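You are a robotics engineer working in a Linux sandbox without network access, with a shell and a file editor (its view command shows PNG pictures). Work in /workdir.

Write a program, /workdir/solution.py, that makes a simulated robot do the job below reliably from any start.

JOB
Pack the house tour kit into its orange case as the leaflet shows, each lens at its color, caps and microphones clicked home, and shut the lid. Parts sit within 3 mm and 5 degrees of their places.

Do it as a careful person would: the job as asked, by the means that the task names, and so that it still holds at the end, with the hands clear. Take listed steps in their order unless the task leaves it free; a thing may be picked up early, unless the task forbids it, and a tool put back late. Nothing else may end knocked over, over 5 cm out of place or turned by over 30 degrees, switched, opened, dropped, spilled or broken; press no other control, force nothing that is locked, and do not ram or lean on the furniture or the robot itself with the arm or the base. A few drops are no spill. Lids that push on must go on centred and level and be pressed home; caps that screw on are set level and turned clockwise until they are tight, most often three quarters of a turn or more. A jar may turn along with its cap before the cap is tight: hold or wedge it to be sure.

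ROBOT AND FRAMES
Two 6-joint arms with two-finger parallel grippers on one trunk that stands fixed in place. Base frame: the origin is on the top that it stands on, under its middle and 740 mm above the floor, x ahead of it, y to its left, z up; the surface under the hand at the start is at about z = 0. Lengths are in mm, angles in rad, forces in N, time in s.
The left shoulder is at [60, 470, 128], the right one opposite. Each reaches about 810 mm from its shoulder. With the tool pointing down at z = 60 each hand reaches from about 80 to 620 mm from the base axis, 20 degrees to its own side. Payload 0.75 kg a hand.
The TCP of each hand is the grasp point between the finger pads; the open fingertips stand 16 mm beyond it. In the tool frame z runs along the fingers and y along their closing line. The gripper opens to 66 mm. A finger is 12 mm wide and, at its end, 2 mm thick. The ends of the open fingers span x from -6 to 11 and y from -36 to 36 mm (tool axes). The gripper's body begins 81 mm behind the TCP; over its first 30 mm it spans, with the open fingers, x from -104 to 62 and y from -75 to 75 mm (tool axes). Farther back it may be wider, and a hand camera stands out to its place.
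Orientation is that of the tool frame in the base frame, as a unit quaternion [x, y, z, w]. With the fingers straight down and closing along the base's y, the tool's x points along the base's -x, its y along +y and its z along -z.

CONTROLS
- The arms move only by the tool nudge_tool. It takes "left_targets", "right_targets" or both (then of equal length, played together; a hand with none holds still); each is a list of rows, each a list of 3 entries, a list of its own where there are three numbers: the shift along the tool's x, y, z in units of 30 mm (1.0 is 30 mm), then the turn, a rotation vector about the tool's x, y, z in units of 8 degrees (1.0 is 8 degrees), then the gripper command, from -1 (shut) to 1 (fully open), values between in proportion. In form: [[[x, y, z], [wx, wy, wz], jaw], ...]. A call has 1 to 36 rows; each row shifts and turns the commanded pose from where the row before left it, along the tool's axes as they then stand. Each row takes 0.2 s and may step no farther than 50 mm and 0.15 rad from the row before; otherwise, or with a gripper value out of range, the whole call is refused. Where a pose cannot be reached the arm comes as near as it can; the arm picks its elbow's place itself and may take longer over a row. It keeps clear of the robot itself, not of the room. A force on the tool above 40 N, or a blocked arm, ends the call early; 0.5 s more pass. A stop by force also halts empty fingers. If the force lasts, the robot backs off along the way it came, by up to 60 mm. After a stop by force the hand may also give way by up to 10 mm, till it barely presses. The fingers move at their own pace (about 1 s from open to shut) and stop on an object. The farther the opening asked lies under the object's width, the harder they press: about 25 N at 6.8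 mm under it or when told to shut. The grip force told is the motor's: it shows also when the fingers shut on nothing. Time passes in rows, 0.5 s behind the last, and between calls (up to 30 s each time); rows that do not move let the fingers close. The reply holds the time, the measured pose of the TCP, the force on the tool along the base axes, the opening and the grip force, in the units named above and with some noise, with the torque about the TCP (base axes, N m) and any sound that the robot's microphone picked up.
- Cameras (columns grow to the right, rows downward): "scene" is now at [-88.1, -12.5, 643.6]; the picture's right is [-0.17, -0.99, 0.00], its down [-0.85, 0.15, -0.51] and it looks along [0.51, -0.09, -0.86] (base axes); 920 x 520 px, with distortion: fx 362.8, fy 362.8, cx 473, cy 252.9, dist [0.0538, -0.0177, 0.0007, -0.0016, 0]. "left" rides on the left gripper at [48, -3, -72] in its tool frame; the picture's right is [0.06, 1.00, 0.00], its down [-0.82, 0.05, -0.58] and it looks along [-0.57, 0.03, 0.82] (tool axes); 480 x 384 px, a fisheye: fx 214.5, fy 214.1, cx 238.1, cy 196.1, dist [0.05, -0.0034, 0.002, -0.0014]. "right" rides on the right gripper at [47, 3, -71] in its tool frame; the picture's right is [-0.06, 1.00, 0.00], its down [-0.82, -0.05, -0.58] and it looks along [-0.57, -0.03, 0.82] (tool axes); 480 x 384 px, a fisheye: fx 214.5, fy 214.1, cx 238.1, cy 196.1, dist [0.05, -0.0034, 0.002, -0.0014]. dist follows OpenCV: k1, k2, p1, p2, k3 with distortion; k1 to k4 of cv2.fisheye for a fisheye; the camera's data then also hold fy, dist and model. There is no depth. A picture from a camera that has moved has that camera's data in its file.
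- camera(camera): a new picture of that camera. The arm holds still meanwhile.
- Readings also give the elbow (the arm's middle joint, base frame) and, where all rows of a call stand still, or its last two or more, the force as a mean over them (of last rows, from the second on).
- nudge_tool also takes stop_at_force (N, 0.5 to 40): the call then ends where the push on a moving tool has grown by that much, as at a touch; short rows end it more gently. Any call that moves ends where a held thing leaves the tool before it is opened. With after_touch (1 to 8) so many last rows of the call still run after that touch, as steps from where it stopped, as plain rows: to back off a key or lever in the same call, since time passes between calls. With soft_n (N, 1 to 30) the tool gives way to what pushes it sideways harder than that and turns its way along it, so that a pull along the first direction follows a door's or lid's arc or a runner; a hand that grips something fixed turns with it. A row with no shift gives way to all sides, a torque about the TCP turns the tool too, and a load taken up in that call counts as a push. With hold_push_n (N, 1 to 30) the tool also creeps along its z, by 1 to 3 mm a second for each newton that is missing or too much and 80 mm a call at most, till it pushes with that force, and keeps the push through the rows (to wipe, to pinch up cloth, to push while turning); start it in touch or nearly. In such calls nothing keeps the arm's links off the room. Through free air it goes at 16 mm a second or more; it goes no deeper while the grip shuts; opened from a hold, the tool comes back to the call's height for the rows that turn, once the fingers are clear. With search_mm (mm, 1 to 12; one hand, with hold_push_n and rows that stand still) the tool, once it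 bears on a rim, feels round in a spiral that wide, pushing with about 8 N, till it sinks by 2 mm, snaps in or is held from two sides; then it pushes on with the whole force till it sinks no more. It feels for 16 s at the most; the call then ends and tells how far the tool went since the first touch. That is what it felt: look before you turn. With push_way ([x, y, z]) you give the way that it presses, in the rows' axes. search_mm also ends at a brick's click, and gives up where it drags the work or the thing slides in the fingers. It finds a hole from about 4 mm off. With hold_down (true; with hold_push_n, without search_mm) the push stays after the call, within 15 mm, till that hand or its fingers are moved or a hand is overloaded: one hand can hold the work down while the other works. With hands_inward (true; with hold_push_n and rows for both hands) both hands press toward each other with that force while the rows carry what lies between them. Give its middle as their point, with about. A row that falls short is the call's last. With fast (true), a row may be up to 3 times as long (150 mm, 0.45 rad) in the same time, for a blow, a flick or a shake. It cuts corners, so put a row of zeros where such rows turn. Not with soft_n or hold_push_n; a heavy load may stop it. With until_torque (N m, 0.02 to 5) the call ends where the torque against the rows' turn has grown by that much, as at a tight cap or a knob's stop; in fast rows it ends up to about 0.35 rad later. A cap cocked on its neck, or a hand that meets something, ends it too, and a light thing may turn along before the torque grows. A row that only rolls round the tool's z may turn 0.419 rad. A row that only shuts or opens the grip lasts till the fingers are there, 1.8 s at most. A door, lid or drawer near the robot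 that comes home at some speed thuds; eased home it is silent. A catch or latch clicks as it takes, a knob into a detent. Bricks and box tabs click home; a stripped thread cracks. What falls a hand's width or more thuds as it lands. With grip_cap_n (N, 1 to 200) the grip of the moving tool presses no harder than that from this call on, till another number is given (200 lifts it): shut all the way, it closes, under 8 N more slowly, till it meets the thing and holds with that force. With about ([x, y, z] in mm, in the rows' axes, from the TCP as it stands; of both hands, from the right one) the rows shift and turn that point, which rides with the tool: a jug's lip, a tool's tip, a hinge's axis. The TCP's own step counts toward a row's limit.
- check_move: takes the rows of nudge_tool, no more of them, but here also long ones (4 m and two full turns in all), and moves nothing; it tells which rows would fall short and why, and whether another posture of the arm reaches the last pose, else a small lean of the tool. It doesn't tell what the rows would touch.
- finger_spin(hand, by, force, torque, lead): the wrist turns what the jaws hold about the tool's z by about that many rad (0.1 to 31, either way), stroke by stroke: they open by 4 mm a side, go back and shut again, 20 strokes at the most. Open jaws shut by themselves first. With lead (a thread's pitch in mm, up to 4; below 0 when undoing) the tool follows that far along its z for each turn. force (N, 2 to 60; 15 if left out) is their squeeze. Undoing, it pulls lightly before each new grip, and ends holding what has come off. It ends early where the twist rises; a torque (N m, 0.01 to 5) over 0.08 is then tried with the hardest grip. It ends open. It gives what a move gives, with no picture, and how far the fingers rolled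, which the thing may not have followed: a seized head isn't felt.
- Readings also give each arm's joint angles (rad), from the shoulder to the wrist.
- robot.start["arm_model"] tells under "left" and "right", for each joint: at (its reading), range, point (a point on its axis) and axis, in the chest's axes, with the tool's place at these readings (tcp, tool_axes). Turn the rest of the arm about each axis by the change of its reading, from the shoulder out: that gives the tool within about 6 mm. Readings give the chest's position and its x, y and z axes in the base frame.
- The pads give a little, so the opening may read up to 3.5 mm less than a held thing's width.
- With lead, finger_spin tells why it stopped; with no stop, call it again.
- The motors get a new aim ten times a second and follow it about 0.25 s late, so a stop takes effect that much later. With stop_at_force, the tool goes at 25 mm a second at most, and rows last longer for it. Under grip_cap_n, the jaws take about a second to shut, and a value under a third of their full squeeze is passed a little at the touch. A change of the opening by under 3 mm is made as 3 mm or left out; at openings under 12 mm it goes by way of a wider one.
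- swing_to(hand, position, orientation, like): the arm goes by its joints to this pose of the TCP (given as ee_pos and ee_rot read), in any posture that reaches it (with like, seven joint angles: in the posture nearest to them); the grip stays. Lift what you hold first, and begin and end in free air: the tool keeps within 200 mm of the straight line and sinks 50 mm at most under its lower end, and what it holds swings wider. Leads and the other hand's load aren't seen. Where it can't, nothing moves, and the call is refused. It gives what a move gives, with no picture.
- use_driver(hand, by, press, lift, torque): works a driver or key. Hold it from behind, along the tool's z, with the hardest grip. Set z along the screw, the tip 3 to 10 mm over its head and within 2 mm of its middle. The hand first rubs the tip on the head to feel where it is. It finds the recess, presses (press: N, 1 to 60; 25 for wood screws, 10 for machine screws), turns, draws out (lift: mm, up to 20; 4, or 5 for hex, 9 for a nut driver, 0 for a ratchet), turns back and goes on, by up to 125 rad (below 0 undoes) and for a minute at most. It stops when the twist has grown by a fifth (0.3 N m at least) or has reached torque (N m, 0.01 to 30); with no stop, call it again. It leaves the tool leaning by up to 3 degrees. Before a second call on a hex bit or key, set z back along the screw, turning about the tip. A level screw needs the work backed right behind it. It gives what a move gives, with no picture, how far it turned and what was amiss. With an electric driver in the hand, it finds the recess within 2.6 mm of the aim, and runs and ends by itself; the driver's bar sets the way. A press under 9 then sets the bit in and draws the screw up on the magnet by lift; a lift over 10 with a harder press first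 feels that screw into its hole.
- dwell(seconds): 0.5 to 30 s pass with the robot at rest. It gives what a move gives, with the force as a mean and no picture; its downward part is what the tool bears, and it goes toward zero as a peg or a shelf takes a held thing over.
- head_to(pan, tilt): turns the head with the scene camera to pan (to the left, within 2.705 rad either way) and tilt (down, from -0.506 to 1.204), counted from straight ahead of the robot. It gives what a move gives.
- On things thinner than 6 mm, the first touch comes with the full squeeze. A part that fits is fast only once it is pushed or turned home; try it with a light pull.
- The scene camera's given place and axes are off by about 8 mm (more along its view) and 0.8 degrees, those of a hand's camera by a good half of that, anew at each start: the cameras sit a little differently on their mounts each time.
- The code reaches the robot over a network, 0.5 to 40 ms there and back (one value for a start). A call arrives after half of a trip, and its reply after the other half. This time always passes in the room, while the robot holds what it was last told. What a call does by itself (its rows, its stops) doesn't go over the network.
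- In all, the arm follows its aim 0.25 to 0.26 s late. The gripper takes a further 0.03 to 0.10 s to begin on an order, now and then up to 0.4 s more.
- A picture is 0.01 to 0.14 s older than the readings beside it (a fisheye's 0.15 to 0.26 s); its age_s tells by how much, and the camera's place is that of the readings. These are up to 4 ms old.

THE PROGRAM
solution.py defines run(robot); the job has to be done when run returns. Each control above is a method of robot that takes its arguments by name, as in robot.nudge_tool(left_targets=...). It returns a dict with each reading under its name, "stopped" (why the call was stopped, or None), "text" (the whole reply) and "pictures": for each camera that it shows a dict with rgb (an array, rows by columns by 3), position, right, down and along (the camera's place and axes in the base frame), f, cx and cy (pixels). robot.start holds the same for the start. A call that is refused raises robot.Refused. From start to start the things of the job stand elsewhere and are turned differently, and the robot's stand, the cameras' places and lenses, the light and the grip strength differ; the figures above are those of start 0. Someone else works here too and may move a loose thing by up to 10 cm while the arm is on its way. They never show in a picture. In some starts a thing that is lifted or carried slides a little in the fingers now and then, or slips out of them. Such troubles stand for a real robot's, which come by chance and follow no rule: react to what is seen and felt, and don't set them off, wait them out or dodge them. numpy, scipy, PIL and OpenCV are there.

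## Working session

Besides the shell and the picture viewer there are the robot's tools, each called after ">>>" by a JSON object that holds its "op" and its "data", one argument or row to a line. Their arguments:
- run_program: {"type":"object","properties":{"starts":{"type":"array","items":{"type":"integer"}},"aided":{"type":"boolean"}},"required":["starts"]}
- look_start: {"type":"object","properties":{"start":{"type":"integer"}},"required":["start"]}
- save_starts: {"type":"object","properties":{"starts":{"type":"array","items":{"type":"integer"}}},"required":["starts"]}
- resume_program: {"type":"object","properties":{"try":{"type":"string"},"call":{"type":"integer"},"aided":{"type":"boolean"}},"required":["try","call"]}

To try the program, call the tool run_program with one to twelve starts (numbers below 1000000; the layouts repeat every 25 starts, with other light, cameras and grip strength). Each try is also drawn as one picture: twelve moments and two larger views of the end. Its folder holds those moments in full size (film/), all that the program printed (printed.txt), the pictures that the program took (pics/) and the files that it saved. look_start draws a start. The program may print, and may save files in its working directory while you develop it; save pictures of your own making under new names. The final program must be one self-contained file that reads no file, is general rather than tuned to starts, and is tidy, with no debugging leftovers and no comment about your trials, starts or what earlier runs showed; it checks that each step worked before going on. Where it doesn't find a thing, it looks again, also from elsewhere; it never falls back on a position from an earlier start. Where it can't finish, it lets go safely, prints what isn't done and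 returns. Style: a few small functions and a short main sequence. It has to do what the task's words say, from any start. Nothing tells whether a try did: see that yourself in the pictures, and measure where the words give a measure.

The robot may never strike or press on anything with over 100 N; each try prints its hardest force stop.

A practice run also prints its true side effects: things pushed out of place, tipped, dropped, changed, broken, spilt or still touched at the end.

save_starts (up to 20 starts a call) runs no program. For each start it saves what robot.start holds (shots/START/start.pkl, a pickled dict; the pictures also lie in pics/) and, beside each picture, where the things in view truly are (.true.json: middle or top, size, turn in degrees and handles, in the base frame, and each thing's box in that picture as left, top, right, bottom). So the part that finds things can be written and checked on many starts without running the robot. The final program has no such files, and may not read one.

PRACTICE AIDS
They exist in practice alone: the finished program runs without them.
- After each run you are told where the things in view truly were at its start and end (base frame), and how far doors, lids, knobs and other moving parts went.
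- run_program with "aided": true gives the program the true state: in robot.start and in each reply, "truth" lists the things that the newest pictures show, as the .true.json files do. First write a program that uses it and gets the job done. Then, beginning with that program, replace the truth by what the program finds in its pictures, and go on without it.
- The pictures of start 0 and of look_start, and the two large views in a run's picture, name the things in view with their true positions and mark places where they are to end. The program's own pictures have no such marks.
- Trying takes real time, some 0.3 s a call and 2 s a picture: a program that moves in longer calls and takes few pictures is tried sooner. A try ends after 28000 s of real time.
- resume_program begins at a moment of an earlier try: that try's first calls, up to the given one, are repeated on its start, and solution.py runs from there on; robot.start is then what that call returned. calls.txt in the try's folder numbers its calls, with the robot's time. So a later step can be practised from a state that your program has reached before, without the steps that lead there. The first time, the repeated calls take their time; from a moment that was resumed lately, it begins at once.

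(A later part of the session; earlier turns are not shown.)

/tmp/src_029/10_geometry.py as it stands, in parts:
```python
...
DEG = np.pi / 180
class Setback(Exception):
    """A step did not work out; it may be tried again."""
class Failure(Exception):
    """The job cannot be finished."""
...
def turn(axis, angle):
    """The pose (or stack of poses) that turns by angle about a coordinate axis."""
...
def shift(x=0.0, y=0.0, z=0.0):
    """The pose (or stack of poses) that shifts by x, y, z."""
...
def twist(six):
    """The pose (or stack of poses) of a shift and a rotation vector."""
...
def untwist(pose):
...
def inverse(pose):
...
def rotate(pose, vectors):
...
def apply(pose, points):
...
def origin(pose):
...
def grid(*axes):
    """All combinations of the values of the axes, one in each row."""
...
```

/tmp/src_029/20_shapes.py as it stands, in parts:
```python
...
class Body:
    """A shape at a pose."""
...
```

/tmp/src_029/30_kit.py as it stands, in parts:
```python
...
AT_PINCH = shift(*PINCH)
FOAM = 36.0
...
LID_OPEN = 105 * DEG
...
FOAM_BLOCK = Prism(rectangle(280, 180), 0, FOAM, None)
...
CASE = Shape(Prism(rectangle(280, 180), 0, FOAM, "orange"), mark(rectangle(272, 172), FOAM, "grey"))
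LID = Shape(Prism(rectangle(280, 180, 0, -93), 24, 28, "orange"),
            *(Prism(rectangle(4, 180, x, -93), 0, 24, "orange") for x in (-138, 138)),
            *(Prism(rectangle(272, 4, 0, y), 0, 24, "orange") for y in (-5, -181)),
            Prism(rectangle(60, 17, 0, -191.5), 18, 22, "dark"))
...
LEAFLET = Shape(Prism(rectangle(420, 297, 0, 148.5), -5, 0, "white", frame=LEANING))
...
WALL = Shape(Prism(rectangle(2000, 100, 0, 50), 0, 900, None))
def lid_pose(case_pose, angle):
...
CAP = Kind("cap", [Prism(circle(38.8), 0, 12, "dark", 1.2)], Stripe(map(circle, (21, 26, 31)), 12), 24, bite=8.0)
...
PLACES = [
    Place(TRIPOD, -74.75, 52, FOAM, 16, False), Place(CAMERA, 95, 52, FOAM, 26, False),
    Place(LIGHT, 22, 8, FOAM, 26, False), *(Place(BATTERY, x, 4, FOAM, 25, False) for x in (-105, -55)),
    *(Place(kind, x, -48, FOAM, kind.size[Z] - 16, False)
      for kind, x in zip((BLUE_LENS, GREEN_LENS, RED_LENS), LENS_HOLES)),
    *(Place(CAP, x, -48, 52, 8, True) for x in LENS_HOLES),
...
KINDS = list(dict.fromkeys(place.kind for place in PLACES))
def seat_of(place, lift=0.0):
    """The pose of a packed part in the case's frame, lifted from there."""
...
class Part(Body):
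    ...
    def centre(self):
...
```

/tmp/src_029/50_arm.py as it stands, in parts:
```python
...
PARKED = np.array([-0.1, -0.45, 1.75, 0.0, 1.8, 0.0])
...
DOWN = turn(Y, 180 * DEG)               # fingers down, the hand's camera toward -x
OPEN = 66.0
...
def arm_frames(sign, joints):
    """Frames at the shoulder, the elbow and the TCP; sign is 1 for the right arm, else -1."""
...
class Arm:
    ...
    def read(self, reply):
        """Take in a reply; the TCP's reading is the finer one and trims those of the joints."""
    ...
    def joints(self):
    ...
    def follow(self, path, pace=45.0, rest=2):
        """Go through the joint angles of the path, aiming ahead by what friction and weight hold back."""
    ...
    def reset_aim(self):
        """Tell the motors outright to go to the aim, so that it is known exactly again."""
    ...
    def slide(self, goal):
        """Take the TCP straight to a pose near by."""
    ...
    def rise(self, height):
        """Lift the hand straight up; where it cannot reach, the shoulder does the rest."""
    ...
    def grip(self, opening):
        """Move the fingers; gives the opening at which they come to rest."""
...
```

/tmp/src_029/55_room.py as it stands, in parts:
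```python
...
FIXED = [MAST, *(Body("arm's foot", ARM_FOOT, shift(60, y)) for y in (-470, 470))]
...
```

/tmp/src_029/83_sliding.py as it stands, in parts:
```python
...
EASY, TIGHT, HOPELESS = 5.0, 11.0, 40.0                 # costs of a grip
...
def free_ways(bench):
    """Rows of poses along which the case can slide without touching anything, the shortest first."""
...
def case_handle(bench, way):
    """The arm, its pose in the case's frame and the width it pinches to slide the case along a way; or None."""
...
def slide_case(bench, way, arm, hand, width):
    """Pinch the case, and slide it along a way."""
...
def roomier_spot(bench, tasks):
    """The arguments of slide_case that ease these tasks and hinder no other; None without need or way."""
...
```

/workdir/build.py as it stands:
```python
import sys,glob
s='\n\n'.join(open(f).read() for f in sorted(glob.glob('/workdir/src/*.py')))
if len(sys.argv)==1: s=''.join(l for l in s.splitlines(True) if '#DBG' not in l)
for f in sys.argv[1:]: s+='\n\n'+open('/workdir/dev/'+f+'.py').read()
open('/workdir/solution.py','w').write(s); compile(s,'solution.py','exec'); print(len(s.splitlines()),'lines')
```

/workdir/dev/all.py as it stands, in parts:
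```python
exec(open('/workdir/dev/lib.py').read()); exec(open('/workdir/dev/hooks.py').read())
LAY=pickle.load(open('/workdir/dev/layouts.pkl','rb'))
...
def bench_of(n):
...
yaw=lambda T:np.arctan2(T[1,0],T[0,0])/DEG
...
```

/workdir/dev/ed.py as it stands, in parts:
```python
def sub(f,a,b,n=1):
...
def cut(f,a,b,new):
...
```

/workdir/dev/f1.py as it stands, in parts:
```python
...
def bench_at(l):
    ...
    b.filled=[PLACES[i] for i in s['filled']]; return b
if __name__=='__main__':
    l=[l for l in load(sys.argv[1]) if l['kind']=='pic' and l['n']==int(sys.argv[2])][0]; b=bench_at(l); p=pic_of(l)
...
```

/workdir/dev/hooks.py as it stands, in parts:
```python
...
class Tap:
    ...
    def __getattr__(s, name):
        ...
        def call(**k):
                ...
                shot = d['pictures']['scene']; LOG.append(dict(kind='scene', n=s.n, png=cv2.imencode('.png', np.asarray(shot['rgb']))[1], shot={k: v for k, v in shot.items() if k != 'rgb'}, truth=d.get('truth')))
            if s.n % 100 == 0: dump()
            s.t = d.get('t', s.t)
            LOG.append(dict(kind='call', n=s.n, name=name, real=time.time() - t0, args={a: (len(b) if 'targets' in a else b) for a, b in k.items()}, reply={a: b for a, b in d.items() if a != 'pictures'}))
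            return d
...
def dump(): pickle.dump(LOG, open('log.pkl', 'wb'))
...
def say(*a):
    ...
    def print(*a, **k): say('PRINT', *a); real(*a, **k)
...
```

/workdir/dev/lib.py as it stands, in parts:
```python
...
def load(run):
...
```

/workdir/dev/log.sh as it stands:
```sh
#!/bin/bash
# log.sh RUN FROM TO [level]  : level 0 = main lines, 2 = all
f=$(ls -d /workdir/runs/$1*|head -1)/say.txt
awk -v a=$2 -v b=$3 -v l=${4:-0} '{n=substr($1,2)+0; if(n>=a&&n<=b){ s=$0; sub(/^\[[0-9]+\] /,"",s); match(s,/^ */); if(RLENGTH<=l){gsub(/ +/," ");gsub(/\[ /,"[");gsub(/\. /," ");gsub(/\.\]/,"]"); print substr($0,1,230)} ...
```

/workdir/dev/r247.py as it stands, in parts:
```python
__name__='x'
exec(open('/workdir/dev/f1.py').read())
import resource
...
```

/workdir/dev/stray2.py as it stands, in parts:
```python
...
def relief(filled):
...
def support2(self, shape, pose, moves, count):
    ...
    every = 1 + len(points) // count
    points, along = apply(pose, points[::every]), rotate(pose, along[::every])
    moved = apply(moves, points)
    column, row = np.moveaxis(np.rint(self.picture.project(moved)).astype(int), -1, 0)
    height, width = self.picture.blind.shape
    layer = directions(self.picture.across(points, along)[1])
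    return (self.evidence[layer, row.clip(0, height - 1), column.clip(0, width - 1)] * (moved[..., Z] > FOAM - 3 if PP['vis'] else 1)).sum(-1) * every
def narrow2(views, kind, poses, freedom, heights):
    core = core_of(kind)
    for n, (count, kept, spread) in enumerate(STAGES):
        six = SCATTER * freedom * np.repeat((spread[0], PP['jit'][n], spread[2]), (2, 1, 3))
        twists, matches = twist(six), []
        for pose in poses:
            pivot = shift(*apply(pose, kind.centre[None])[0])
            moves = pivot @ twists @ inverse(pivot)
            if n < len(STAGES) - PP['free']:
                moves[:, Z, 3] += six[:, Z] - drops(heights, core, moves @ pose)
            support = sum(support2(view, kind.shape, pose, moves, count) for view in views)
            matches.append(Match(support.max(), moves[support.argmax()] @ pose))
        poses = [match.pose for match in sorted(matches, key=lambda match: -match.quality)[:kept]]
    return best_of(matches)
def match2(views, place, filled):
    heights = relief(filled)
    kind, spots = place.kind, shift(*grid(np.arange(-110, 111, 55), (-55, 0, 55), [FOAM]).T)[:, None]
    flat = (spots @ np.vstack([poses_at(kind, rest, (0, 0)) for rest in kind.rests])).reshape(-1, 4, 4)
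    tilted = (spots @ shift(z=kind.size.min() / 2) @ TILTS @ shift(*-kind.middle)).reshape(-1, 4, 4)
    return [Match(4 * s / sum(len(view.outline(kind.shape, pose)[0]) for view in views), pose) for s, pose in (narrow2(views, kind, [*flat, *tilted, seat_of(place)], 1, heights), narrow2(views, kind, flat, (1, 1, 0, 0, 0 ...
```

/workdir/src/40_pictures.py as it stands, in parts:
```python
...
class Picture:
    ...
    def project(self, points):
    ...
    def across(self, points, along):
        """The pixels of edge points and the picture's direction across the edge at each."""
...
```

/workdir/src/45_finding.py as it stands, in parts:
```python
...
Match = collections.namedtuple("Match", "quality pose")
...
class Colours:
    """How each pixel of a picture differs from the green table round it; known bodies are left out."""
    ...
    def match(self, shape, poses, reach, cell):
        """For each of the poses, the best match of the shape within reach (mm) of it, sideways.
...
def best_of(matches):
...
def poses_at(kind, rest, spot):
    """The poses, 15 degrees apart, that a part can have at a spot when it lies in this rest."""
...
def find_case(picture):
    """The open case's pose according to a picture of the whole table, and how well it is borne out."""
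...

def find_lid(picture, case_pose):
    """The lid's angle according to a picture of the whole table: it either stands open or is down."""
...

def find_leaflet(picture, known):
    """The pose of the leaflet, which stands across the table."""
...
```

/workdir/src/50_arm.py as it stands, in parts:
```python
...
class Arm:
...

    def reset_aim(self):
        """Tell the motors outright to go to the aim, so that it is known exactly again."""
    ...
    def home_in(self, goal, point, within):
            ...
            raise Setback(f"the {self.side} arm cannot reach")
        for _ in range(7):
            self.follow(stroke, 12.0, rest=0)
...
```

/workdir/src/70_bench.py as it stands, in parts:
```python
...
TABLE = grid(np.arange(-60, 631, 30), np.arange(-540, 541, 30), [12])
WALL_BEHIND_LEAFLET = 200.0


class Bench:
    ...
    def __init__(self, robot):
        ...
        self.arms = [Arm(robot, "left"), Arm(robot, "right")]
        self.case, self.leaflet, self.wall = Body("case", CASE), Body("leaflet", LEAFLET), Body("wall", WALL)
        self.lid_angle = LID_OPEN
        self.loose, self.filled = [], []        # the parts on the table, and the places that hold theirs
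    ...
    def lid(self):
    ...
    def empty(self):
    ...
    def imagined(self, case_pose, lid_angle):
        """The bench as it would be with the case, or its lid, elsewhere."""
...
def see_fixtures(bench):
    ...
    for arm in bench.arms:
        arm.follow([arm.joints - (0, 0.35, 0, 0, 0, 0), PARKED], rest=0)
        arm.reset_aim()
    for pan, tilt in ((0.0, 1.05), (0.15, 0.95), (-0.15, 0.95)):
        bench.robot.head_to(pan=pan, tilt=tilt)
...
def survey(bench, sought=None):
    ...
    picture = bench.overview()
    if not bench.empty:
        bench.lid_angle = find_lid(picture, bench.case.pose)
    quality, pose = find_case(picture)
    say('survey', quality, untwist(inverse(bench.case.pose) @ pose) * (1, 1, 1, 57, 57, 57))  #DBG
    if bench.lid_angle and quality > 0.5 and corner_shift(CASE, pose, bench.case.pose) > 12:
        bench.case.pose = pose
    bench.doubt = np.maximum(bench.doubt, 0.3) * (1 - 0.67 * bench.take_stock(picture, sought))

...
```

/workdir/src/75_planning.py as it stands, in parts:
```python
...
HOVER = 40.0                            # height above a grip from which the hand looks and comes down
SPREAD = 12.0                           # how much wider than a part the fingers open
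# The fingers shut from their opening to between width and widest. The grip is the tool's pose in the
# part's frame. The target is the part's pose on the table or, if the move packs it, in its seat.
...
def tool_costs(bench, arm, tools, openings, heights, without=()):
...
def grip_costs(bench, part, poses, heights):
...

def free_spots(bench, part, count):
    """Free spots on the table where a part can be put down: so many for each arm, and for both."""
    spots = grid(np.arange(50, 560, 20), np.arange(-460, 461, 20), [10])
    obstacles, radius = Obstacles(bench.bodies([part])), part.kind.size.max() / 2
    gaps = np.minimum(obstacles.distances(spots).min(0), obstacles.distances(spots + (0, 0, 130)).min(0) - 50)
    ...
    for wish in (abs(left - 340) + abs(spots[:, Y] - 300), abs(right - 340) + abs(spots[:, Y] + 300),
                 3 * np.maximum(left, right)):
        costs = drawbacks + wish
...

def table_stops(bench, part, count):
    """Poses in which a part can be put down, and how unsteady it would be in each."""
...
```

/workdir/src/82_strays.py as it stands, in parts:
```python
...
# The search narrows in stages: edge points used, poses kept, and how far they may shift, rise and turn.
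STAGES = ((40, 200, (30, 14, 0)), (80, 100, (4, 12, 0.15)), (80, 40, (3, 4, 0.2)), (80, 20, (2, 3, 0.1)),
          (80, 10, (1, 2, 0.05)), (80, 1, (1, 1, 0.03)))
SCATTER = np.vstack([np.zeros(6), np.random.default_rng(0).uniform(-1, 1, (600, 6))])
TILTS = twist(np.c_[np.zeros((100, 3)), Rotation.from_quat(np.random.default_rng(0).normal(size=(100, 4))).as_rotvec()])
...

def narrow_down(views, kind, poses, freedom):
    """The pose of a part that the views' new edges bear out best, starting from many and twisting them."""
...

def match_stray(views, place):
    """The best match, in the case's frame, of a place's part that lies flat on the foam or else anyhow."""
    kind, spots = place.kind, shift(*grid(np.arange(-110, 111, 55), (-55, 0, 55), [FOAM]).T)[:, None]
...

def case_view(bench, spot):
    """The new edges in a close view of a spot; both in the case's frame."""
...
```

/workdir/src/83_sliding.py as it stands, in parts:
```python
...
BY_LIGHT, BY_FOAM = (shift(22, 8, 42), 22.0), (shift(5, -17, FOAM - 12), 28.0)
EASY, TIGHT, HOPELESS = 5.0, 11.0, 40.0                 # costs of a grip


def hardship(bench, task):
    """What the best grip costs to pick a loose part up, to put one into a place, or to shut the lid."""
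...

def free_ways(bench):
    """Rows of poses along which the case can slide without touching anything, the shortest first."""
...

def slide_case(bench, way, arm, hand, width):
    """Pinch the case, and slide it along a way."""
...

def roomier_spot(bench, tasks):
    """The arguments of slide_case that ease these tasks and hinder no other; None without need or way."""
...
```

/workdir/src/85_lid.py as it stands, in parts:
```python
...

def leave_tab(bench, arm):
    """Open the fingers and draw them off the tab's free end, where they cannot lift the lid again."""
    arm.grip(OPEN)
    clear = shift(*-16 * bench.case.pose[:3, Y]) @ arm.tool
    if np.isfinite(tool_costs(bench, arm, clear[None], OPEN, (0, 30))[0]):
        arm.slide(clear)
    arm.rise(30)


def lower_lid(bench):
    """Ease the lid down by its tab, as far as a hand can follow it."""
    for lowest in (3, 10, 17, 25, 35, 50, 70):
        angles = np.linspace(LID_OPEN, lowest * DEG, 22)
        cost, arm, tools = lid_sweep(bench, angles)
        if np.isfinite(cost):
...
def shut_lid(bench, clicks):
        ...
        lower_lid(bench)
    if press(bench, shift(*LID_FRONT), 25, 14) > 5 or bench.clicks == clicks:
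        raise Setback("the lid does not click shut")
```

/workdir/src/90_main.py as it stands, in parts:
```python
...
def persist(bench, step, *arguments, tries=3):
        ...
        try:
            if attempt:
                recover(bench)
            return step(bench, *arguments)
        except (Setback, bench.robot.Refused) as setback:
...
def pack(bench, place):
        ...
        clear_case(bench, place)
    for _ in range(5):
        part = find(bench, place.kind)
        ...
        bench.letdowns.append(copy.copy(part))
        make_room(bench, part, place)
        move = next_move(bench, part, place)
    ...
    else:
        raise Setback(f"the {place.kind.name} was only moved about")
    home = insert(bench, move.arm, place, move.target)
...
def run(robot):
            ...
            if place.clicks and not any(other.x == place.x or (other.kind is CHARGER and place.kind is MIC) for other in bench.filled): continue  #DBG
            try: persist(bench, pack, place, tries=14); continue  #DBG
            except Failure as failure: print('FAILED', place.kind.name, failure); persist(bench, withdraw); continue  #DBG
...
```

```bash
cd /workdir && export OMP_NUM_THREADS=1; python3 - <<'E'
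exec(open('/workdir/dev/all.py').read())
L=load('030_start252')
for l in L:
    if l['kind']=='call':
        r=l['reply']; print(l['n'],l['name'],l['args'],np.round(r['right_joint angles'],2),r['right_ee_pos'],r['right_wrist_force'],r['stopped'])
for n in (2,27,52):
    s=pickle.load(open(f'/workdir/shots/{n}/start.pkl','rb')); print(n,s['right_joint angles'],s['right_ee_pos'],s['left_joint angles'],s['left_ee_pos'])
import glob
for r in sorted(glob.glob('/workdir/runs/030*')):
    if '272' in r: continue
    L=load(os.path.basename(r)); c=[l for l in L if l['kind']=='call']; print(r[-3:],c[0]['args'],np.round(c[0]['reply']['right_joint angles'],2),c[2]['args'],round(c[2]['reply']['t']-c[1]['reply']['t'],1))
E
```

```text
1 nudge_tool {'left_targets': 10} [1.12 0.85 0.   0.22 0.   2.08 1.12] [288.8, 4.4, 223.6] [-0.5, -1.2, 0.6] None
2 swing_to {'hand': 'left', 'position': [278.20663664707433, 492.55510240544004, 308.9835028525835], 'orientation': [-0.04996055095071361, 0.9983782043527344, 0.001445848552681615, 0.02725461326222723], 'like': [-0.10300000000000001, -0.458, 0.0, 1.741, 0.0, 1.804, -0.003]} [1.12 0.85 0.   0.22 0.   2.08 1.12] [288.8, 4.4, 223.6] [-0.9, -0.9, 0.7] None
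3 nudge_tool {'right_targets': 22} [0.66 0.53 0.   0.15 0.02 2.16 0.72] [415.0, -191.6, 397.6] [4.8, 3.1, 5.4] stopped in row 22 (right hand): the arm was blocked; the commanded pose is now the measured one
4 nudge_tool {'right_targets': 7} [0.66 0.47 0.   0.15 0.02 2.17 0.72] [397.5, -202.5, 427.5] [4.0, 3.0, 3.8] None
2 [0.002, -0.066, 0.0, 1.731, -0.003, 1.491, -0.003] [395.6, -470.5, 203.3] [0.51, -0.272, 0.0, 1.625, 0.002, 1.801, 0.506] [293.0, 339.7, 298.1]
27 [0.002, -0.066, 0.0, 1.731, -0.003, 1.491, -0.003] [395.5, -470.3, 203.6] [0.105, -0.119, 0.0, 1.389, 0.002, 1.885, 0.105] [365.6, 437.3, 322.3]
52 [1.112, 0.684, 0.0, 0.546, 0.0, 1.918, 1.108] [289.1, -6.4, 223.2] [0.635, -0.183, 0.0, 1.511, 0.002, 1.826, 0.634] [295.3, 296.0, 306.1]
252 {'left_targets': 10} [1.12 0.85 0.   0.22 0.   2.08 1.12] {'right_targets': 22} 5.5
256 {'left_targets': 12} [0.98 0.76 0.   0.43 0.   1.98 0.98] {'right_targets': 21} 4.7
257 {'left_targets': 11} [ 0.   -0.07  0.    1.73  0.    1.49  0.  ] {'right_targets': 9} 2.3
261 {'left_targets': 11} [ 0.   -0.07  0.    1.73 -0.    1.49  0.  ] {'right_targets': 9} 2.4
262 {'left_targets': 15} [1.07 0.45 0.   0.78 0.   1.92 1.07] {'right_targets': 19} 4.3
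263 {'left_targets': 12} [1.1  0.63 0.   0.66 0.   1.87 1.1 ] {'right_targets': 22} 5.0
266 {'left_targets': 17} [0.92 0.38 0.   1.07 0.   1.71 0.92] {'right_targets': 18} 4.1
268 {'left_targets': 12} [-0.   -0.05  0.    1.41  0.    1.79 -0.  ] {'right_targets': 10} 2.5
270 {'left_targets': 13} [1.1  0.6  0.   0.7  0.   1.86 1.1 ] {'right_targets': 22} 4.9
271 {'left_targets': 11} [ 0.   -0.07  0.    1.73 -0.    1.49  0.  ] {'right_targets': 9} 2.3
274 {'left_targets': 13} [1.1  0.61 0.   0.68 0.   1.87 1.1 ] {'right_targets': 22} 4.9
```

View /workdir/runs/030_start252/film/11_11s.png

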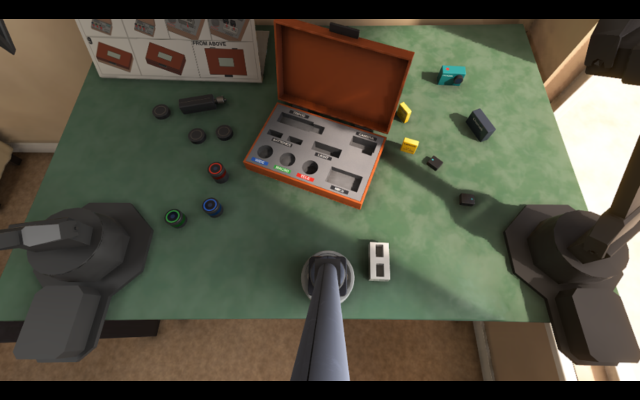

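```bash
cd /workdir && export OMP_NUM_THREADS=1; cat dev/r247.py; cat > dev/r272.py <<'E'
exec(open('/workdir/dev/f1.py').read().replace("if __name__=='__main__':","if 0:"))
if not os.path.exists('/tmp/272.pkl'):
    L=[l for l in load('030_start272') if l['kind']=='pic' and l['n']<520]; pickle.dump(L,open('/tmp/272.pkl','wb'))
L=pickle.load(open('/tmp/272.pkl','rb'))
def bench_n(n):
    l=[l for l in L if l['n']>=n][0]; b=bench_of(22); c=bench_at(l); b.__dict__.update(c.__dict__); b.doubt[:]=0
    for a in b.arms: a.offsets=[x for x in L if x['side']==a.side][-1]['offsets']
    return b
if __name__=='__main__':
  for n in (364,395,418):
    b=bench_n(n); place=b.empty[0]; print(n,origin(b.case.pose),yaw(b.case.pose),place.kind.name,place.x)
    for part in [p for p in b.loose if p.kind is CAP]:
        here=picking_costs(b,part)[0]; on=placing_costs(b,part,place)[0]; print(part.centre,'here',here.min(2),'onward',on.min(2),(here+on).min())
    stops,u=table_stops(b,part,8); at=grip_costs(b,part,stops,(0,HOVER))[0].min(2).reshape(24,-1,2).min(1); print(np.c_[free_spots(b,part,8),at][16:].round(1).tolist())
E
python3 dev/r272.py; S=1 C=2 python3 dev/pics.py 030_start272 $(grep -m1 survey runs/030_start272/say.txt | sed 's/\[\([0-9]*\)\].*/\1/') 2>&1 | tail -1; ls runs/030_start272/film
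```

```text
__name__='x'
exec(open('/workdir/dev/f1.py').read())
import resource
L=load('029_start247'); l=[x for x in L if x['kind']=='pic'][-1]; b=bench_of(22); s=bench_at(l)
for k in ('case','leaflet','wall','loose','filled'): setattr(b,k,getattr(s,k))
b.filled.append(PLACES[8]); b.case.pose=b.case.pose@shift(50-1.5,-75-1.7)
for a in b.arms:
    m=[x for x in L if x['kind']=='pic' and x['side']==a.side][-1]; a.offsets=m['offsets']; a.readings=PARKED.copy()
print(l['n'],[(p.name,p.centre.round(),p.checked,round(p.pose[2,2],1)) for p in b.loose])
for p in b.loose:
    if p.kind is CAP:
        t0=time.time(); m=next_move(b,p,PLACES[9]); print(p.centre,m.arm.side,m.packs,time.time()-t0,resource.getrusage(0).ru_maxrss/1e3,'MB')
364 [233.59 -53.87  -0.24] 10.27494505509697 cap -50
[303.25 122.55   6.  ] here [[9.45  inf]] onward [[4.14 1.27]] inf
[205.65  99.49   6.55] here [[8.89  inf]] onward [[4.14 1.27]] inf
[[430.0, 0.0, inf, 1.2], [470.0, -60.0, inf, 1.2], [170.0, 220.0, 1.1, inf], [270.0, -220.0, inf, 1.0], [190.0, -240.0, inf, 1.0], [250.0, 240.0, 1.0, inf], [350.0, -200.0, inf, 1.0], [530.0, -20.0, inf, 1.8]]
395 [ 267.26 -144.1     0.18] 9.769557624721026 cap -50
[303.25 122.55   6.  ] here [[1.17  inf]] onward [[ inf 1.01]] inf
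[205.65  99.49   6.55] here [[1.35  inf]] onward [[ inf 1.01]] inf
[[510.0, -40.0, inf, 1.2], [50.0, 140.0, 3.1, inf], [50.0, -160.0, inf, 3.8], [50.0, 220.0, 2.0, inf], [210.0, 140.0, 1.0, inf], [130.0, 120.0, 1.9, inf], [170.0, 200.0, 1.2, inf], [250.0, 200.0, 1.0, inf]]
418 [ 267.26 -144.1     0.18] 9.769557624721026 cap -50
[310.   240.     6.03] here [[ 1. inf]] onward [[ inf 1.01]] inf
[370.   320.     6.03] here [[1.01  inf]] onward [[ inf 1.01]] inf
[[510.0, -40.0, inf, 1.2], [50.0, 140.0, 3.1, inf], [50.0, -160.0, inf, 3.8], [50.0, 220.0, 2.0, inf], [210.0, 140.0, 1.0, inf], [290.0, 140.0, 1.0, inf], [130.0, 120.0, 1.9, inf], [170.0, 200.0, 1.2, inf]]
00_0s.png
01_206s.png
02_499s.png
03_1089s.png
04_1869s.png
05_2655s.png
06_3132s.png
07_3865s.png
08_4709s.png
09_5756s.png
10_6207s.png
11_6992s.png
```

```bash
cd /workdir && grep -c "only moved" runs/02[3-9]*/say.txt | grep -v ":0"; cat > /tmp/e.py <<'E'
exec(open('/workdir/dev/ed.py').read())
# ---- strays rest on the relief
cut('82','STAGES = ','SCATTER = ','''STAGES = ((40, 200, (30, 3, 0)), (80, 100, (4, 3, 0.15)), (80, 40, (3, 3, 0.2)), (80, 20, (2, 3, 0.1)),
          (80, 10, (1, 2, 0.05)), (80, 1, (1, 1, 0.03)))
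''')
sub('82','''        points, along = apply(pose, points[::every]), rotate(pose, along[::every])
        column, row = np.moveaxis(np.rint(self.picture.project(apply(moves, points))).astype(int), -1, 0)
        height, width = self.picture.blind.shape
        layer = directions(self.picture.across(points, along)[1])
        return self.evidence[layer, row.clip(0, height - 1), column.clip(0, width - 1)].sum(-1) * every
''','''        points, along = apply(pose, points[::every]), rotate(pose, along[::every])
        moved, layer = apply(moves, points), directions(self.picture.across(points, along)[1])
        column, row = np.moveaxis(np.rint(self.picture.project(moved)).astype(int), -1, 0)
        height, width = self.picture.blind.shape
        evidence = self.evidence[layer, row.clip(0, height - 1), column.clip(0, width - 1)]
        return (evidence * (moved[..., Z] > FOAM - 3)).sum(-1) * every


class Relief:
    """How high the case, with some of its places filled, stands at each mm of its frame."""

    def __init__(self, filled):
        self.middle, self.heights = np.array([250, 200]), np.zeros((400, 500))
        self.heights[self.under(FOAM_BLOCK.corners)] = FOAM
        for place in PLACES:
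            for solid in reversed(place.kind.shape.solids):
                corners = apply(seat_of(place), solid.corners)
                spot = self.under(corners)
                if place in filled:
                    self.heights[spot] = corners[:, Z].max()
                elif place.kind is not CAP:
                    self.heights[spot] = np.minimum(self.heights[spot], corners[:, Z].min())

    def under(self, corners):
        outline = cv2.convexHull(np.int32(np.rint(corners[:, :2] + self.middle)))
        return cv2.fillConvexPoly(np.zeros(self.heights.shape, np.uint8), outline, 1) > 0

    def drops(self, kind, poses):
        """How far a part would drop from each of the poses before it rests on the relief."""
        block = kind.shape.prisms[0]
        edges = block.edges[::1 + len(block.edges) // 60, :3] - kind.middle
        core = apply(poses, kind.middle + edges * (kind.size - 4) / (kind.size - 2 * block.edges[0, 12]))
        column, row = np.moveaxis(np.rint(core[..., :2] + self.middle).clip(0, 2 * self.middle - 1).astype(int), -1, 0)
        return (core[..., Z] - self.heights[row, column]).min(-1) - 2
''')
cut('82','def narrow_down','def case_view','''def narrow_down(views, relief, kind, poses, freedom):
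    """The resting pose of a part that the views' new edges bear out best, starting from many and twisting them."""
    for count, kept, spread in STAGES:
        twists, matches = twist(SCATTER * freedom * np.repeat(spread, (2, 1, 3))), []
        for pose in poses:
            pivot = shift(*apply(pose, kind.centre[None])[0])
            moves = pivot @ twists @ inverse(pivot)
            if kept > 1:
                moves[:, Z, 3] += twists[:, Z, 3] - relief.drops(kind, moves @ pose)
            support = sum(view.support(kind.shape, pose, moves, count) for view in views)
            matches.append(Match(support.max(), moves[support.argmax()] @ pose))
        poses = [match.pose for match in sorted(matches, key=lambda match: -match.quality)[:kept]]
    return best_of(matches)


def match_stray(views, relief, place):
    """The best match, in the case's frame, of a place's part that lies flat on the case or else anyhow."""
    kind, spots = place.kind, shift(*grid(np.arange(-110, 111, 55), (-55, 0, 55), [FOAM]).T)[:, None]
    flat = (spots @ np.vstack([poses_at(kind, rest, (0, 0)) for rest in kind.rests])).reshape(-1, 4, 4)
    tilted = (spots @ shift(z=kind.size.min() / 2) @ TILTS @ shift(*-kind.middle)).reshape(-1, 4, 4)
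    support, pose = narrow_down(views, relief, kind, [*flat, *tilted, seat_of(place)], 1)
    support, pose = best_of([Match(0.78 * support, pose), narrow_down(views, relief, kind, flat, (1, 1, 0, 0, 0, 1))])
    return Match(4 * support / sum(len(view.outline(kind.shape, pose)[0]) for view in views), pose)


''')
sub('82','match_stray(views, place)\n','match_stray(views, Relief(bench.filled), place)\n')
sub('82','> 0.4:','> 0.28:')
# ---- hand-over
cut('75','def free_spots','    obstacles, radius =','''def shared_spots(bench):
    """Which of the spots both hands can get at, so that one can leave a part there for the other."""
    shared = np.hypot(SPOTS[:, X] - 60, abs(SPOTS[:, Y]) + 470) < 680
    lean, spin = grid((0, 15, 30, 45), (0, 180)).T * DEG
    hands = turn(Y, -lean) @ turn(Z, spin) @ DOWN @ inverse(AT_PINCH)
    for arm in bench.arms:
        x, y, _ = SPOTS[shared].T
        tools = (shift(x, y, 6) @ turn(Z, np.arctan2(y + 470 * arm.sign, x - 60)))[:, None] @ hands
        costs = tool_costs(bench, arm, tools.reshape(-1, 4, 4), 50, (0, HOVER))
        shared[shared] = costs.reshape(-1, len(hands)).min(1) < TIGHT
    return shared


def free_spots(bench, part, count):
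    """Free spots on the table where a part can be put down: so many for each arm, and for both."""
    spots = SPOTS
''')
sub('75','''    spots = SPOTS
''','')
s=open('/workdir/src/75_planning.py').read(); i=s.index('def free_spots'); j=s.index('def table_stops')
import re
body=s[i:j]; head,rest=body.split('"""\n',1); rest=re.sub(r'\bspots\b','SPOTS',rest); open('/workdir/src/75_planning.py','w').write(s[:i]+head+'"""\n'+rest+s[j:])
sub('75','3 * np.maximum(left, right)):','3 * np.maximum(left, right) + 600 * ~shared_spots(bench)):')
sub('75','''# The fingers shut from''','''EASY, TIGHT, HOPELESS = 5.0, 11.0, 40.0                                     # costs of a grip
SPOTS = grid(np.arange(50, 560, 20), np.arange(-460, 461, 20), [10])        # where parts may be put down
# The fingers shut from''')
sub('83','''EASY, TIGHT, HOPELESS = 5.0, 11.0, 40.0                 # costs of a grip
''','')
cut('83','def hardship','def free_ways','''def hardships(bench, task):
    """What the best grips cost: to shut the lid, or to pick a part up and to put it into a place."""
    if task is LID:
        return np.minimum([lid_sweep(bench, np.linspace(LID_OPEN, 3 * DEG, 6))[0] / 2], HOPELESS)
    part, place = task
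    costs = np.vstack([picking_costs(bench, part)[0], placing_costs(bench, part, place)[0]])
    costs = np.minimum((costs + part.kind.awkwardness).min(2), HOPELESS)
    either_hand, one_hand = costs.min(1), costs[:, costs.sum(0).argmin()]
    return either_hand if one_hand.sum() > either_hand.sum() + 1 and shared_spots(bench).any() else one_hand


def tasks_ahead(bench, task):
    """The tasks that are left after this one: each a loose part and its place, or the lid."""
    if task is LID:
        return []
    return [LID, *(pair for kind in KINDS for pair in zip(
        [part for part in bench.loose if part.kind is kind and part is not task[0]],
        [place for place in bench.empty if place.kind is kind and place is not task[1]]))][::-1]


''')
cut('83','def roomier_spot',None,'''def roomier_spot(bench, task):
    """The arguments of slide_case that ease a task and hinder no other; None without need or way."""
    needs = hardships(bench, task)
    if needs.max() < TIGHT:
        return None
    allowances = [(task, 0), *((other, hardships(bench, other).clip(EASY)) for other in tasks_ahead(bench, task))]
    best, plan = needs.sum() - 3, None
    for distance, way in free_ways(bench):
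        cost, moved = distance / 120, bench.imagined(way[-1], LID_OPEN)
        for each, allowance in allowances:
            if cost < best:
                cost += (hardships(moved, each) - allowance).clip(0).sum()
        if cost < best and (handle := case_handle(bench, way)):
            best, plan = cost, (way, *handle)
    return plan


def make_room(bench, task):
    """Slide the case if a task is hard where it stands, and easier elsewhere."""
    if plan := roomier_spot(bench, task):
        say('SLIDE', untwist(inverse(plan[0][0]) @ plan[0][-1]) * (1, 1, 1, 57, 57, 57), plan[1].side, plan[3])  #DBG
        slide_case(bench, *plan)
''')
sub('83','''    return [LID, *(pair for kind in KINDS for pair in zip(
        [part for part in bench.loose if part.kind is kind and part is not task[0]],
        [place for place in bench.empty if place.kind is kind and place is not task[1]]))][::-1]
''','''    parts = [part for part in bench.loose if part is not task[0]]
    places = [place for place in bench.empty if place is not task[1]]
    return [*(pair for kind in KINDS for pair in zip((part for part in parts if part.kind is kind),
                                                     (place for place in places if place.kind is kind))), LID]
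''')
sub('90','make_room(bench, part, place)','make_room(bench, (part, place))')
sub('90','for _ in range(5):','for _ in range(7):')
sub('90','raise Setback(f"the {place.kind.name} was only moved about")','raise Failure(f"no grip takes the {place.kind.name} to its place")')
sub('90','tries=14','tries=10',0)
# ---- start
sub('70','''        self.case, self.leaflet, self.wall = Body("case", CASE), Body("leaflet", LEAFLET), Body("wall", WALL)
''','''        self.case, self.leaflet = Body("case", CASE, UNSEEN), Body("leaflet", LEAFLET, UNSEEN)
        self.wall = Body("wall", WALL, UNSEEN)
''')
sub('70','''WALL_BEHIND_LEAFLET = 200.0
''','''WALL_BEHIND_LEAFLET = 200.0
UNSEEN = shift(5000)                    # the pose of a thing that has not been found yet
''')
sub('70','''        arm.follow([arm.joints - (0, 0.35, 0, 0, 0, 0), PARKED], rest=0)
        arm.reset_aim()
''','''        if (bend := 0.7 - arm.joints[2]) > 0.1:        # rows cannot lead an arm that is nearly straight
            arm.swing(arm.readings + (0, -0.2 - 0.6 * bend, bend, 0, -0.4 * bend, 0))
        arm.follow([arm.joints - (0, 0.35, 0, 0, 0, 0), PARKED], rest=0)
        arm.swing(arm.aim)
''')
cut('50','    def reset_aim','    def slide','''    def swing(self, aim):
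        """Tell the motors outright to go to an aim, which is then known exactly."""
        tool = arm_frames(self.sign, aim)[2]
        self.read(self.robot.swing_to(hand=self.side, position=origin(tool).tolist(),
                                      orientation=Rotation.from_matrix(tool[:3, :3]).as_quat().tolist(),
                                      like=np.insert(aim, 2, 0).tolist()))
        self.aim = aim

''')
sub('90','arm.reset_aim()','arm.swing(arm.aim)')
sub('90','''            if attempt:
                recover(bench)
''','''            if attempt and bench.wall.pose is not UNSEEN:
                recover(bench)
''')
# ---- lid
cut('85','def leave_tab','def lower_lid','''def leave_tab(bench, arm):
    """Open the fingers and draw them off the tab's free end: a finger that rubs on the tab would lift the lid."""
    start, way = arm.tool, -bench.case.pose[:3, Y]
    exits = shift(*np.outer(way, (30, 30, 30, 20, 20)) + np.outer((0, 0, 1), (2, 10, 20, 2, 10))) @ start
    exits = exits[np.isfinite(tool_costs(bench, arm, exits, OPEN, (0, 30)))]
    arm.grip(OPEN)
    for _ in range(3):
        if len(exits) and (origin(arm.tool) - origin(start)) @ way < 19:
            arm.slide(exits[0])
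    say('left tab', len(exits), origin(inverse(bench.case.pose) @ arm.tool @ TAB_PIVOT))  #DBG
    arm.rise(30)


''')
sub('85','if press(bench, shift(*LID_FRONT), 25, 14) > 5 or','if abs(press(bench, shift(*LID_FRONT), 25, 14)) > 5 or')
sub('70','''    if not bench.empty:
        bench.lid_angle = find_lid(picture, bench.case.pose)
    quality, pose = find_case(picture)
''','''    quality, pose = find_case(picture)
    if not bench.empty:
        is_open = lid_shows(picture, pose, LID_OPEN) > lid_shows(picture, bench.case.pose, 0.0)
        bench.lid_angle = LID_OPEN if is_open else 0.0
''')
cut('45','def find_lid','def find_leaflet','''def lid_shows(picture, case_pose, angle):
    """How well a picture of the whole table bears out the lid at an angle."""
    return Colours(picture, FIXED).match(LID, lid_pose(case_pose, angle)[None], 20, 4)[0].quality


''')
sub('dev/hooks.py',"            if s.n % 100 == 0: dump()\n","            if s.n % 100 == 0: dump()\n            if s.n > 1150: raise RuntimeError('too many calls')\n")
E
python3 /tmp/e.py && python3 build.py hooks && grep -n "reset_aim\|hardship\b" -r src dev/plantest.py; cat dev/plantest.py; grep -h PRESSED runs/030*/say.txt | awk '{printf "%s ", $3}'; cat >> dev/r272.py <<'E'
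  for n in (364,395):
    b=bench_n(n); place=b.empty[0]; part=[p for p in b.loose if p.kind is CAP][0]; t0=time.time(); sh=shared_spots(b); print(SPOTS[sh][:,:2].tolist()[:8],time.time()-t0,hardships(b,(part,place)))
    plan=roomier_spot(b,(part,place)); print(plan and untwist(inverse(plan[0][0])@plan[0][-1])*(1,1,1,57,57,57),time.time()-t0)
    if plan: b.case.pose=plan[0][-1]
    m=next_move(b,part,place); print(m.arm.side,m.packs,m.hover)
E
sed -i 's/for n in (364,395,418)/for n in ()/' dev/r272.py; OMP_NUM_THREADS=1 python3 dev/r272.py
```

```text
2386 lines
dev/plantest.py:18:                    h=max(hardship(b,p),hardship(b,pl)); plan=roomier_spot(b,(p,pl))
dev/plantest.py:20:                        d=untwist(inverse(b.case.pose)@plan[0][-1]); b.case.pose=plan[0][-1]; [setattr(a,'readings',PARKED.copy()) for a in b.arms]; plan[1].readings=plan[1].joints_for(shift(z=HOVER)@b.case.pose@plan[2]); o_+=f'SLIDE({d[0]:.0f},{d[1]:.0f},{d[5]/DEG:.0f} {plan[1].side[0]}{plan[3]:.0f} h{h:.0f}>{hardship(b,p):.0f},{hardship(b,pl):.0f})'; odd=True
dev/plantest.py:38:    low=next((l for l in (3,10,17,25,35,50,70) if np.isfinite(lid_sweep(b,np.linspace(LID_OPEN,l*DEG,22))[0])),'FAIL'); out+=f' lidh {hardship(b,LID):.0f}'
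exec(open('/workdir/dev/all.py').read())
def jitter(b,rng):
    for p in b.loose:
        others=Obstacles(b.bodies([p]),-np.inf); B=np.pad(p.shape.edges[::3,:3],((0,0),(0,1)))
        for _ in range(50):
            c=shift(*p.centre[:2]); T=shift(*rng.uniform(-70,70,2))@c@turn(Z,rng.uniform(0,6.3))@inverse(c)@p.pose; q=apply(T,p.kind.centre[None])[0][:2]
            if others.gaps(T[None],B).min()>14 and 108<length(q)<605 and q[0]>-40 and length(abs(q)-(0,470)-(60,0))>123 and abs(q[1])<480: p.pose=T; break
def test(n):
    b=bench_of(n%25); out=''; t0=time.time()
    if n>=25: jitter(b,np.random.default_rng(n))
    for a in b.arms: a.readings=PARKED.copy()
    for pl in PLACES:
        ps=[p for p in b.loose if p.kind is pl.kind]
        if ps:
            p=ps[0]; o_=' '+p.name[:3]+str(p.centre[:2].round().astype(int))+':'; odd=False
            try:
                for k in range(5):
                    h=max(hardship(b,p),hardship(b,pl)); plan=roomier_spot(b,(p,pl))
                    if plan:
                        d=untwist(inverse(b.case.pose)@plan[0][-1]); b.case.pose=plan[0][-1]; [setattr(a,'readings',PARKED.copy()) for a in b.arms]; plan[1].readings=plan[1].joints_for(shift(z=HOVER)@b.case.pose@plan[2]); o_+=f'SLIDE({d[0]:.0f},{d[1]:.0f},{d[5]/DEG:.0f} {plan[1].side[0]}{plan[3]:.0f} h{h:.0f}>{hardship(b,p):.0f},{hardship(b,pl):.0f})'; odd=True
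                    elif h>11: o_+=f'h{h:.0f}'; odd=True
                    m=next_move(b,p,pl); end=b.case.pose@m.target if m.packs else m.target; a=m.arm; T=p.pose@m.grip
                    o_+=f'{a.side[0].upper()}{lean_of(T)/DEG:.0f}>{lean_of(end@m.grip)/DEG:.0f}'
                    if m.hover<HOVER: o_+=f'FETCH(roll {np.arcsin(abs(T[Z,Y]))/DEG:.0f} op {m.opening:.0f} room {b.obstacles(a).room(a,a.joints_for(T[None]),np.array([m.opening]))[0]:.1f})'; odd=True
                    if k>2: odd=True
                    a.opening=m.opening
                    for T,held in ((shift(z=m.hover)@p.pose@m.grip,None),(shift(z=HOVER if not m.packs else pl.depth+30)@end@m.grip,p)):
                        a.held=held; a.hold=inverse(m.grip); o=b.arms[a is b.arms[0]]; o.readings=PARKED.copy(); g=a.joints_for(T)
                        try: find_way(a,g,b.obstacles(a,[held]),20)
                        except Setback: o_+='(NOWAY)'; odd=True
                        a.readings=g
                    a.held=None; p.pose=end
                    if m.packs: break
                else: o_+='FAIL loops'
            except Setback as e: o_+='FAIL '+str(e); odd=True
            b.loose.remove(p); out+=o_*odd
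        b.filled.append(pl)
    low=next((l for l in (3,10,17,25,35,50,70) if np.isfinite(lid_sweep(b,np.linspace(LID_OPEN,l*DEG,22))[0])),'FAIL'); out+=f' lidh {hardship(b,LID):.0f}'
    print(n,out,'' if low==3 else f'lid {low}',round(time.time()-t0),'s',flush=True)
if __name__=='__main__':
    import multiprocessing; cv2.setNumThreads(1)
    with multiprocessing.Pool(2) as P: P.map(test,eval(sys.argv[1]),1)
0.56 0.87 -0.32 1.14 0.59 1.7 2.46 2.64 1.39 1.94 1.04 -9.87 0.84 1.55 1.49 1.44 1.82 [] 0.029631614685058594 [12.09  5.84]
[   0.   -100.      0.      0.     -0.     14.92] 60.68119740486145
left False 40.0
[] 0.03301119804382324 [40.    2.48]
[  0.   -25.     0.     0.    -0.    14.92] 77.22986245155334
left False 40.0
```

```bash
cd /workdir && export OMP_NUM_THREADS=1; python3 - <<'E'
exec(open('/workdir/dev/all.py').read())
S=[np.array([1.12,.85,.22,0,2.08,1.12]),np.array([.66,.47,.15,.02,2.17,.72])]
for n in range(65):
    s=pickle.load(open(f'/workdir/shots/{n}/start.pkl','rb')); q=np.delete(s['right_joint angles'],2)
    if q[2]<.6: S.append(q)
    if s['left_joint angles'][3]<.9: print('left',n,s['left_joint angles'])
for q in S:
    b=.7-q[2]; g=q+(0,-.2-.6*b,b,0,-.4*b,0); P=origin(arm_frames(1,np.linspace(q,g,6))[2]); print(q.round(2),P[:,2].round(),P[-1].round(), origin(arm_frames(1,g-(0,.35,0,0,0,0))[2]).round())
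E
python3 build.py; awk 'length>120{print FILENAME": "FNR": "$0}' solution.py; python3 -m pyflakes solution.py; dev/log.sh 030_start274 100 260 0 | grep -v "stock\|inspected" | cut -c1-140 | head -40
```

```text
[1.12 0.85 0.22 0.   2.08 1.12] [225. 251. 275. 298. 319. 337.] [261. -54. 337.] [ 218. -144.  483.]
[0.66 0.47 0.15 0.02 2.17 0.72] [425. 446. 464. 479. 492. 501.] [ 315. -268.  501.] [ 198. -358.  590.]
[1.12 0.78 0.37 0.   2.   1.11] [222. 245. 268. 289. 310. 329.] [265. -48. 329.] [ 222. -135.  477.]
[1.12 0.83 0.27 0.   2.05 1.12] [220. 245. 269. 291. 311. 331.] [262. -50. 331.] [ 220. -138.  478.]
[1.12 0.78 0.38 0.   2.   1.11] [220. 243. 265. 287. 307. 326.] [266. -47. 326.] [ 224. -134.  475.]
[1.12 0.72 0.49 0.   1.95 1.11] [219. 241. 262. 283. 303. 322.] [268. -45. 322.] [ 226. -130.  473.]
[0.98 0.83 0.26 0.   2.05 0.98] [222. 247. 271. 293. 314. 333.] [318. -82. 333.] [ 263. -164.  480.]
[1.11 0.67 0.58 0.   1.91 1.11] [220. 241. 262. 282. 302. 321.] [271. -44. 321.] [ 229. -129.  472.]
[0.98 0.68 0.56 0.   1.92 0.97] [221. 242. 263. 283. 303. 322.] [326. -77. 322.] [ 272. -156.  473.]
[1.11 0.72 0.48 0.   1.95 1.11] [220. 242. 264. 285. 304. 324.] [268. -46. 324.] [ 226. -132.  474.]
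[1.11 0.72 0.49 0.   1.95 1.11] [220. 242. 263. 284. 304. 323.] [269. -46. 323.] [ 226. -131.  473.]
[1.11 0.68 0.55 0.   1.92 1.11] [223. 245. 265. 286. 306. 325.] [270. -45. 325.] [ 227. -131.  475.]
[1.11 0.71 0.51 0.   1.94 1.11] [220. 242. 263. 284. 304. 323.] [269. -46. 323.] [ 227. -131.  473.]
[1.12 0.76 0.41 0.   1.99 1.11] [220. 243. 265. 287. 307. 326.] [265. -46. 326.] [ 223. -133.  475.]
[0.98 0.84 0.28 0.   2.05 0.98] [215. 240. 263. 286. 306. 326.] [320. -80. 326.] [ 266. -160.  474.]
[1.12 0.73 0.48 0.   1.96 1.11] [220. 242. 264. 285. 305. 324.] [268. -46. 324.] [ 225. -132.  474.]
2267 lines
solution.py: 332:               mark(circle(28.8), height, colour), mark(circle(21.9), height, "glass"), mark(circle(9.5), height, "navy")]
solution.py: 584:         outlines = cv2.findContours(cv2.erode(self.table_pixels, np.ones((7, 7))), cv2.RETR_EXTERNAL, cv2.CHAIN_APPROX_SIMPLE)[0]
solution.py: 1024:         groups = [(upper, UPPER_ARM), (fore, FOREARM), *hand_balls(tool, opening)] + ([(tool, held_balls(arm))] if laden else [])
solution.py: 1052:     return np.min([zones.gaps(*group).min(1) for zones, hand in ((BODY_GUARD, tool), (UPPER_ARM_GUARD, inverse(upper) @ tool))
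solution.py: 1642:     stops = stops.reshape(-1, 4, 4) @ shift(*-part.centre[:2], -apply(part.pose, part.shape.corners)[:, Z].min()) @ part.pose
solution.py: 1646:     return Move(arm, part, kind.size.min(), openings[best] - 2, openings[best], grip, 26.0, stops[onward.argmin()], False)
[105] OFFER (0, 0) [-0.2 0.1 4.6 0.2 0.2 -0.2] T -0.7 2.6 z27.0 yaw 0 tilt 4
[108] MISSED [0.3 1.7 0.8 0.6 -0.1 -0.1] T 0.2 3.7 z23.0 yaw 0 tilt 5
[113] OFFER (1.2, 0) [-0.1 -1 2 -0.1 -0.1 -0 ] T 0.4 1.7 z25.0 yaw 0 tilt 4
[116] MISSED [1 1.5 0.9 0.7 -0.2 0 ] T 1.3 2.8 z23.0 yaw 0 tilt 5
[121] OFFER (-1.2, 0) [-0.3 0.9 4.8 -0.2 0.1 0.2] T 0.2 3.7 z28.0 yaw 0 tilt 4
[125] MISSED [0.5 3.3 1 0.5 -0.1 0.3] T 1.0 5.8 z24.0 yaw 1 tilt 5
[132] OFFER (0, 1.2) [1.1 -0.1 3.3 -0 -0 0.1] T 1.4 1.8 z26.0 yaw 0 tilt 4
[134] MISSED [1 1.1 1 0.4 -0.1 0.1] T 1.3 2.8 z24.0 yaw 0 tilt 5
[144] OFFER (0, -1.2) [-1.6 -0.9 2.6 0.1 0.1 -0.1] T -1.6 1.5 z25.0 yaw 0 tilt 4
[151] MISSED [1.1 2.4 0.8 1.5 -0.5 0.1] T 1.2 3.8 z23.0 yaw 0 tilt 6
[159] OFFER (2.4, 0) [-0.1 -1.9 5 0.2 0 0 ] T -0.4 -0.4 z28.0 yaw 0 tilt 4
[163] MISSED [0 0 0.9 0.8 -0.1 0.1] T 0.4 1.7 z23.0 yaw 0 tilt 5
[168] OFFER (-2.4, 0) [-0.3 2.8 7.2 0.1 -0.1 0.2] T -0.9 4.6 z30.0 yaw 0 tilt 4
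[174] MISSED [1.2 5.3 1.5 1 -0.2 0.1] T 0.8 6.8 z24.0 yaw 0 tilt 5
[175] PRINT Setback: the camera does not go in.
[180] survey 0.92 [0.3 0.5 -0.1 -0 0 -0 ]
[187] put down [-1.5 -0.6 3.2]
[192] MOVE camera right 58.0 packs 30 333.6
[195] examine 0.89 0.7 E -1 -1 -1 y-1
[202] grip 58.0 57.4 [0.4 0.1 0.5 0.1 0 0.2]
[210] OFFER (0, 0) [-0.1 0.2 4.8 -0 -0.2 0.4] T -0.4 -0.4 z31.0 yaw 1 tilt 0
[224] IN [0.4 0.9 -25.5 0.3 0.2 0.1] T 0.5 0.7 z0.0 yaw 0 tilt 1
[224] BOTTOM 0.4 False T 0.5 0.7 z0.0 yaw 0 tilt 1
[227] SITS 0.71 [0.5 0.2 2.5] T 0.5 0.7 z0.0 yaw 0 tilt 0
[230] MOVE light right 22.0 packs 0 382.5
[233] examine 0.84 0.7 E -1 -1 -1 y1
[240] grip 22.0 21.1 [0.6 1 0.3 -0.3 0.1 -0.2]
[247] OFFER (0, 0) [0.3 -0.2 4.7 0.2 -0.2 0.2] T 1.3 -0.5 z32.0 yaw 0 tilt 0
python3.13: No module named pyflakes
```

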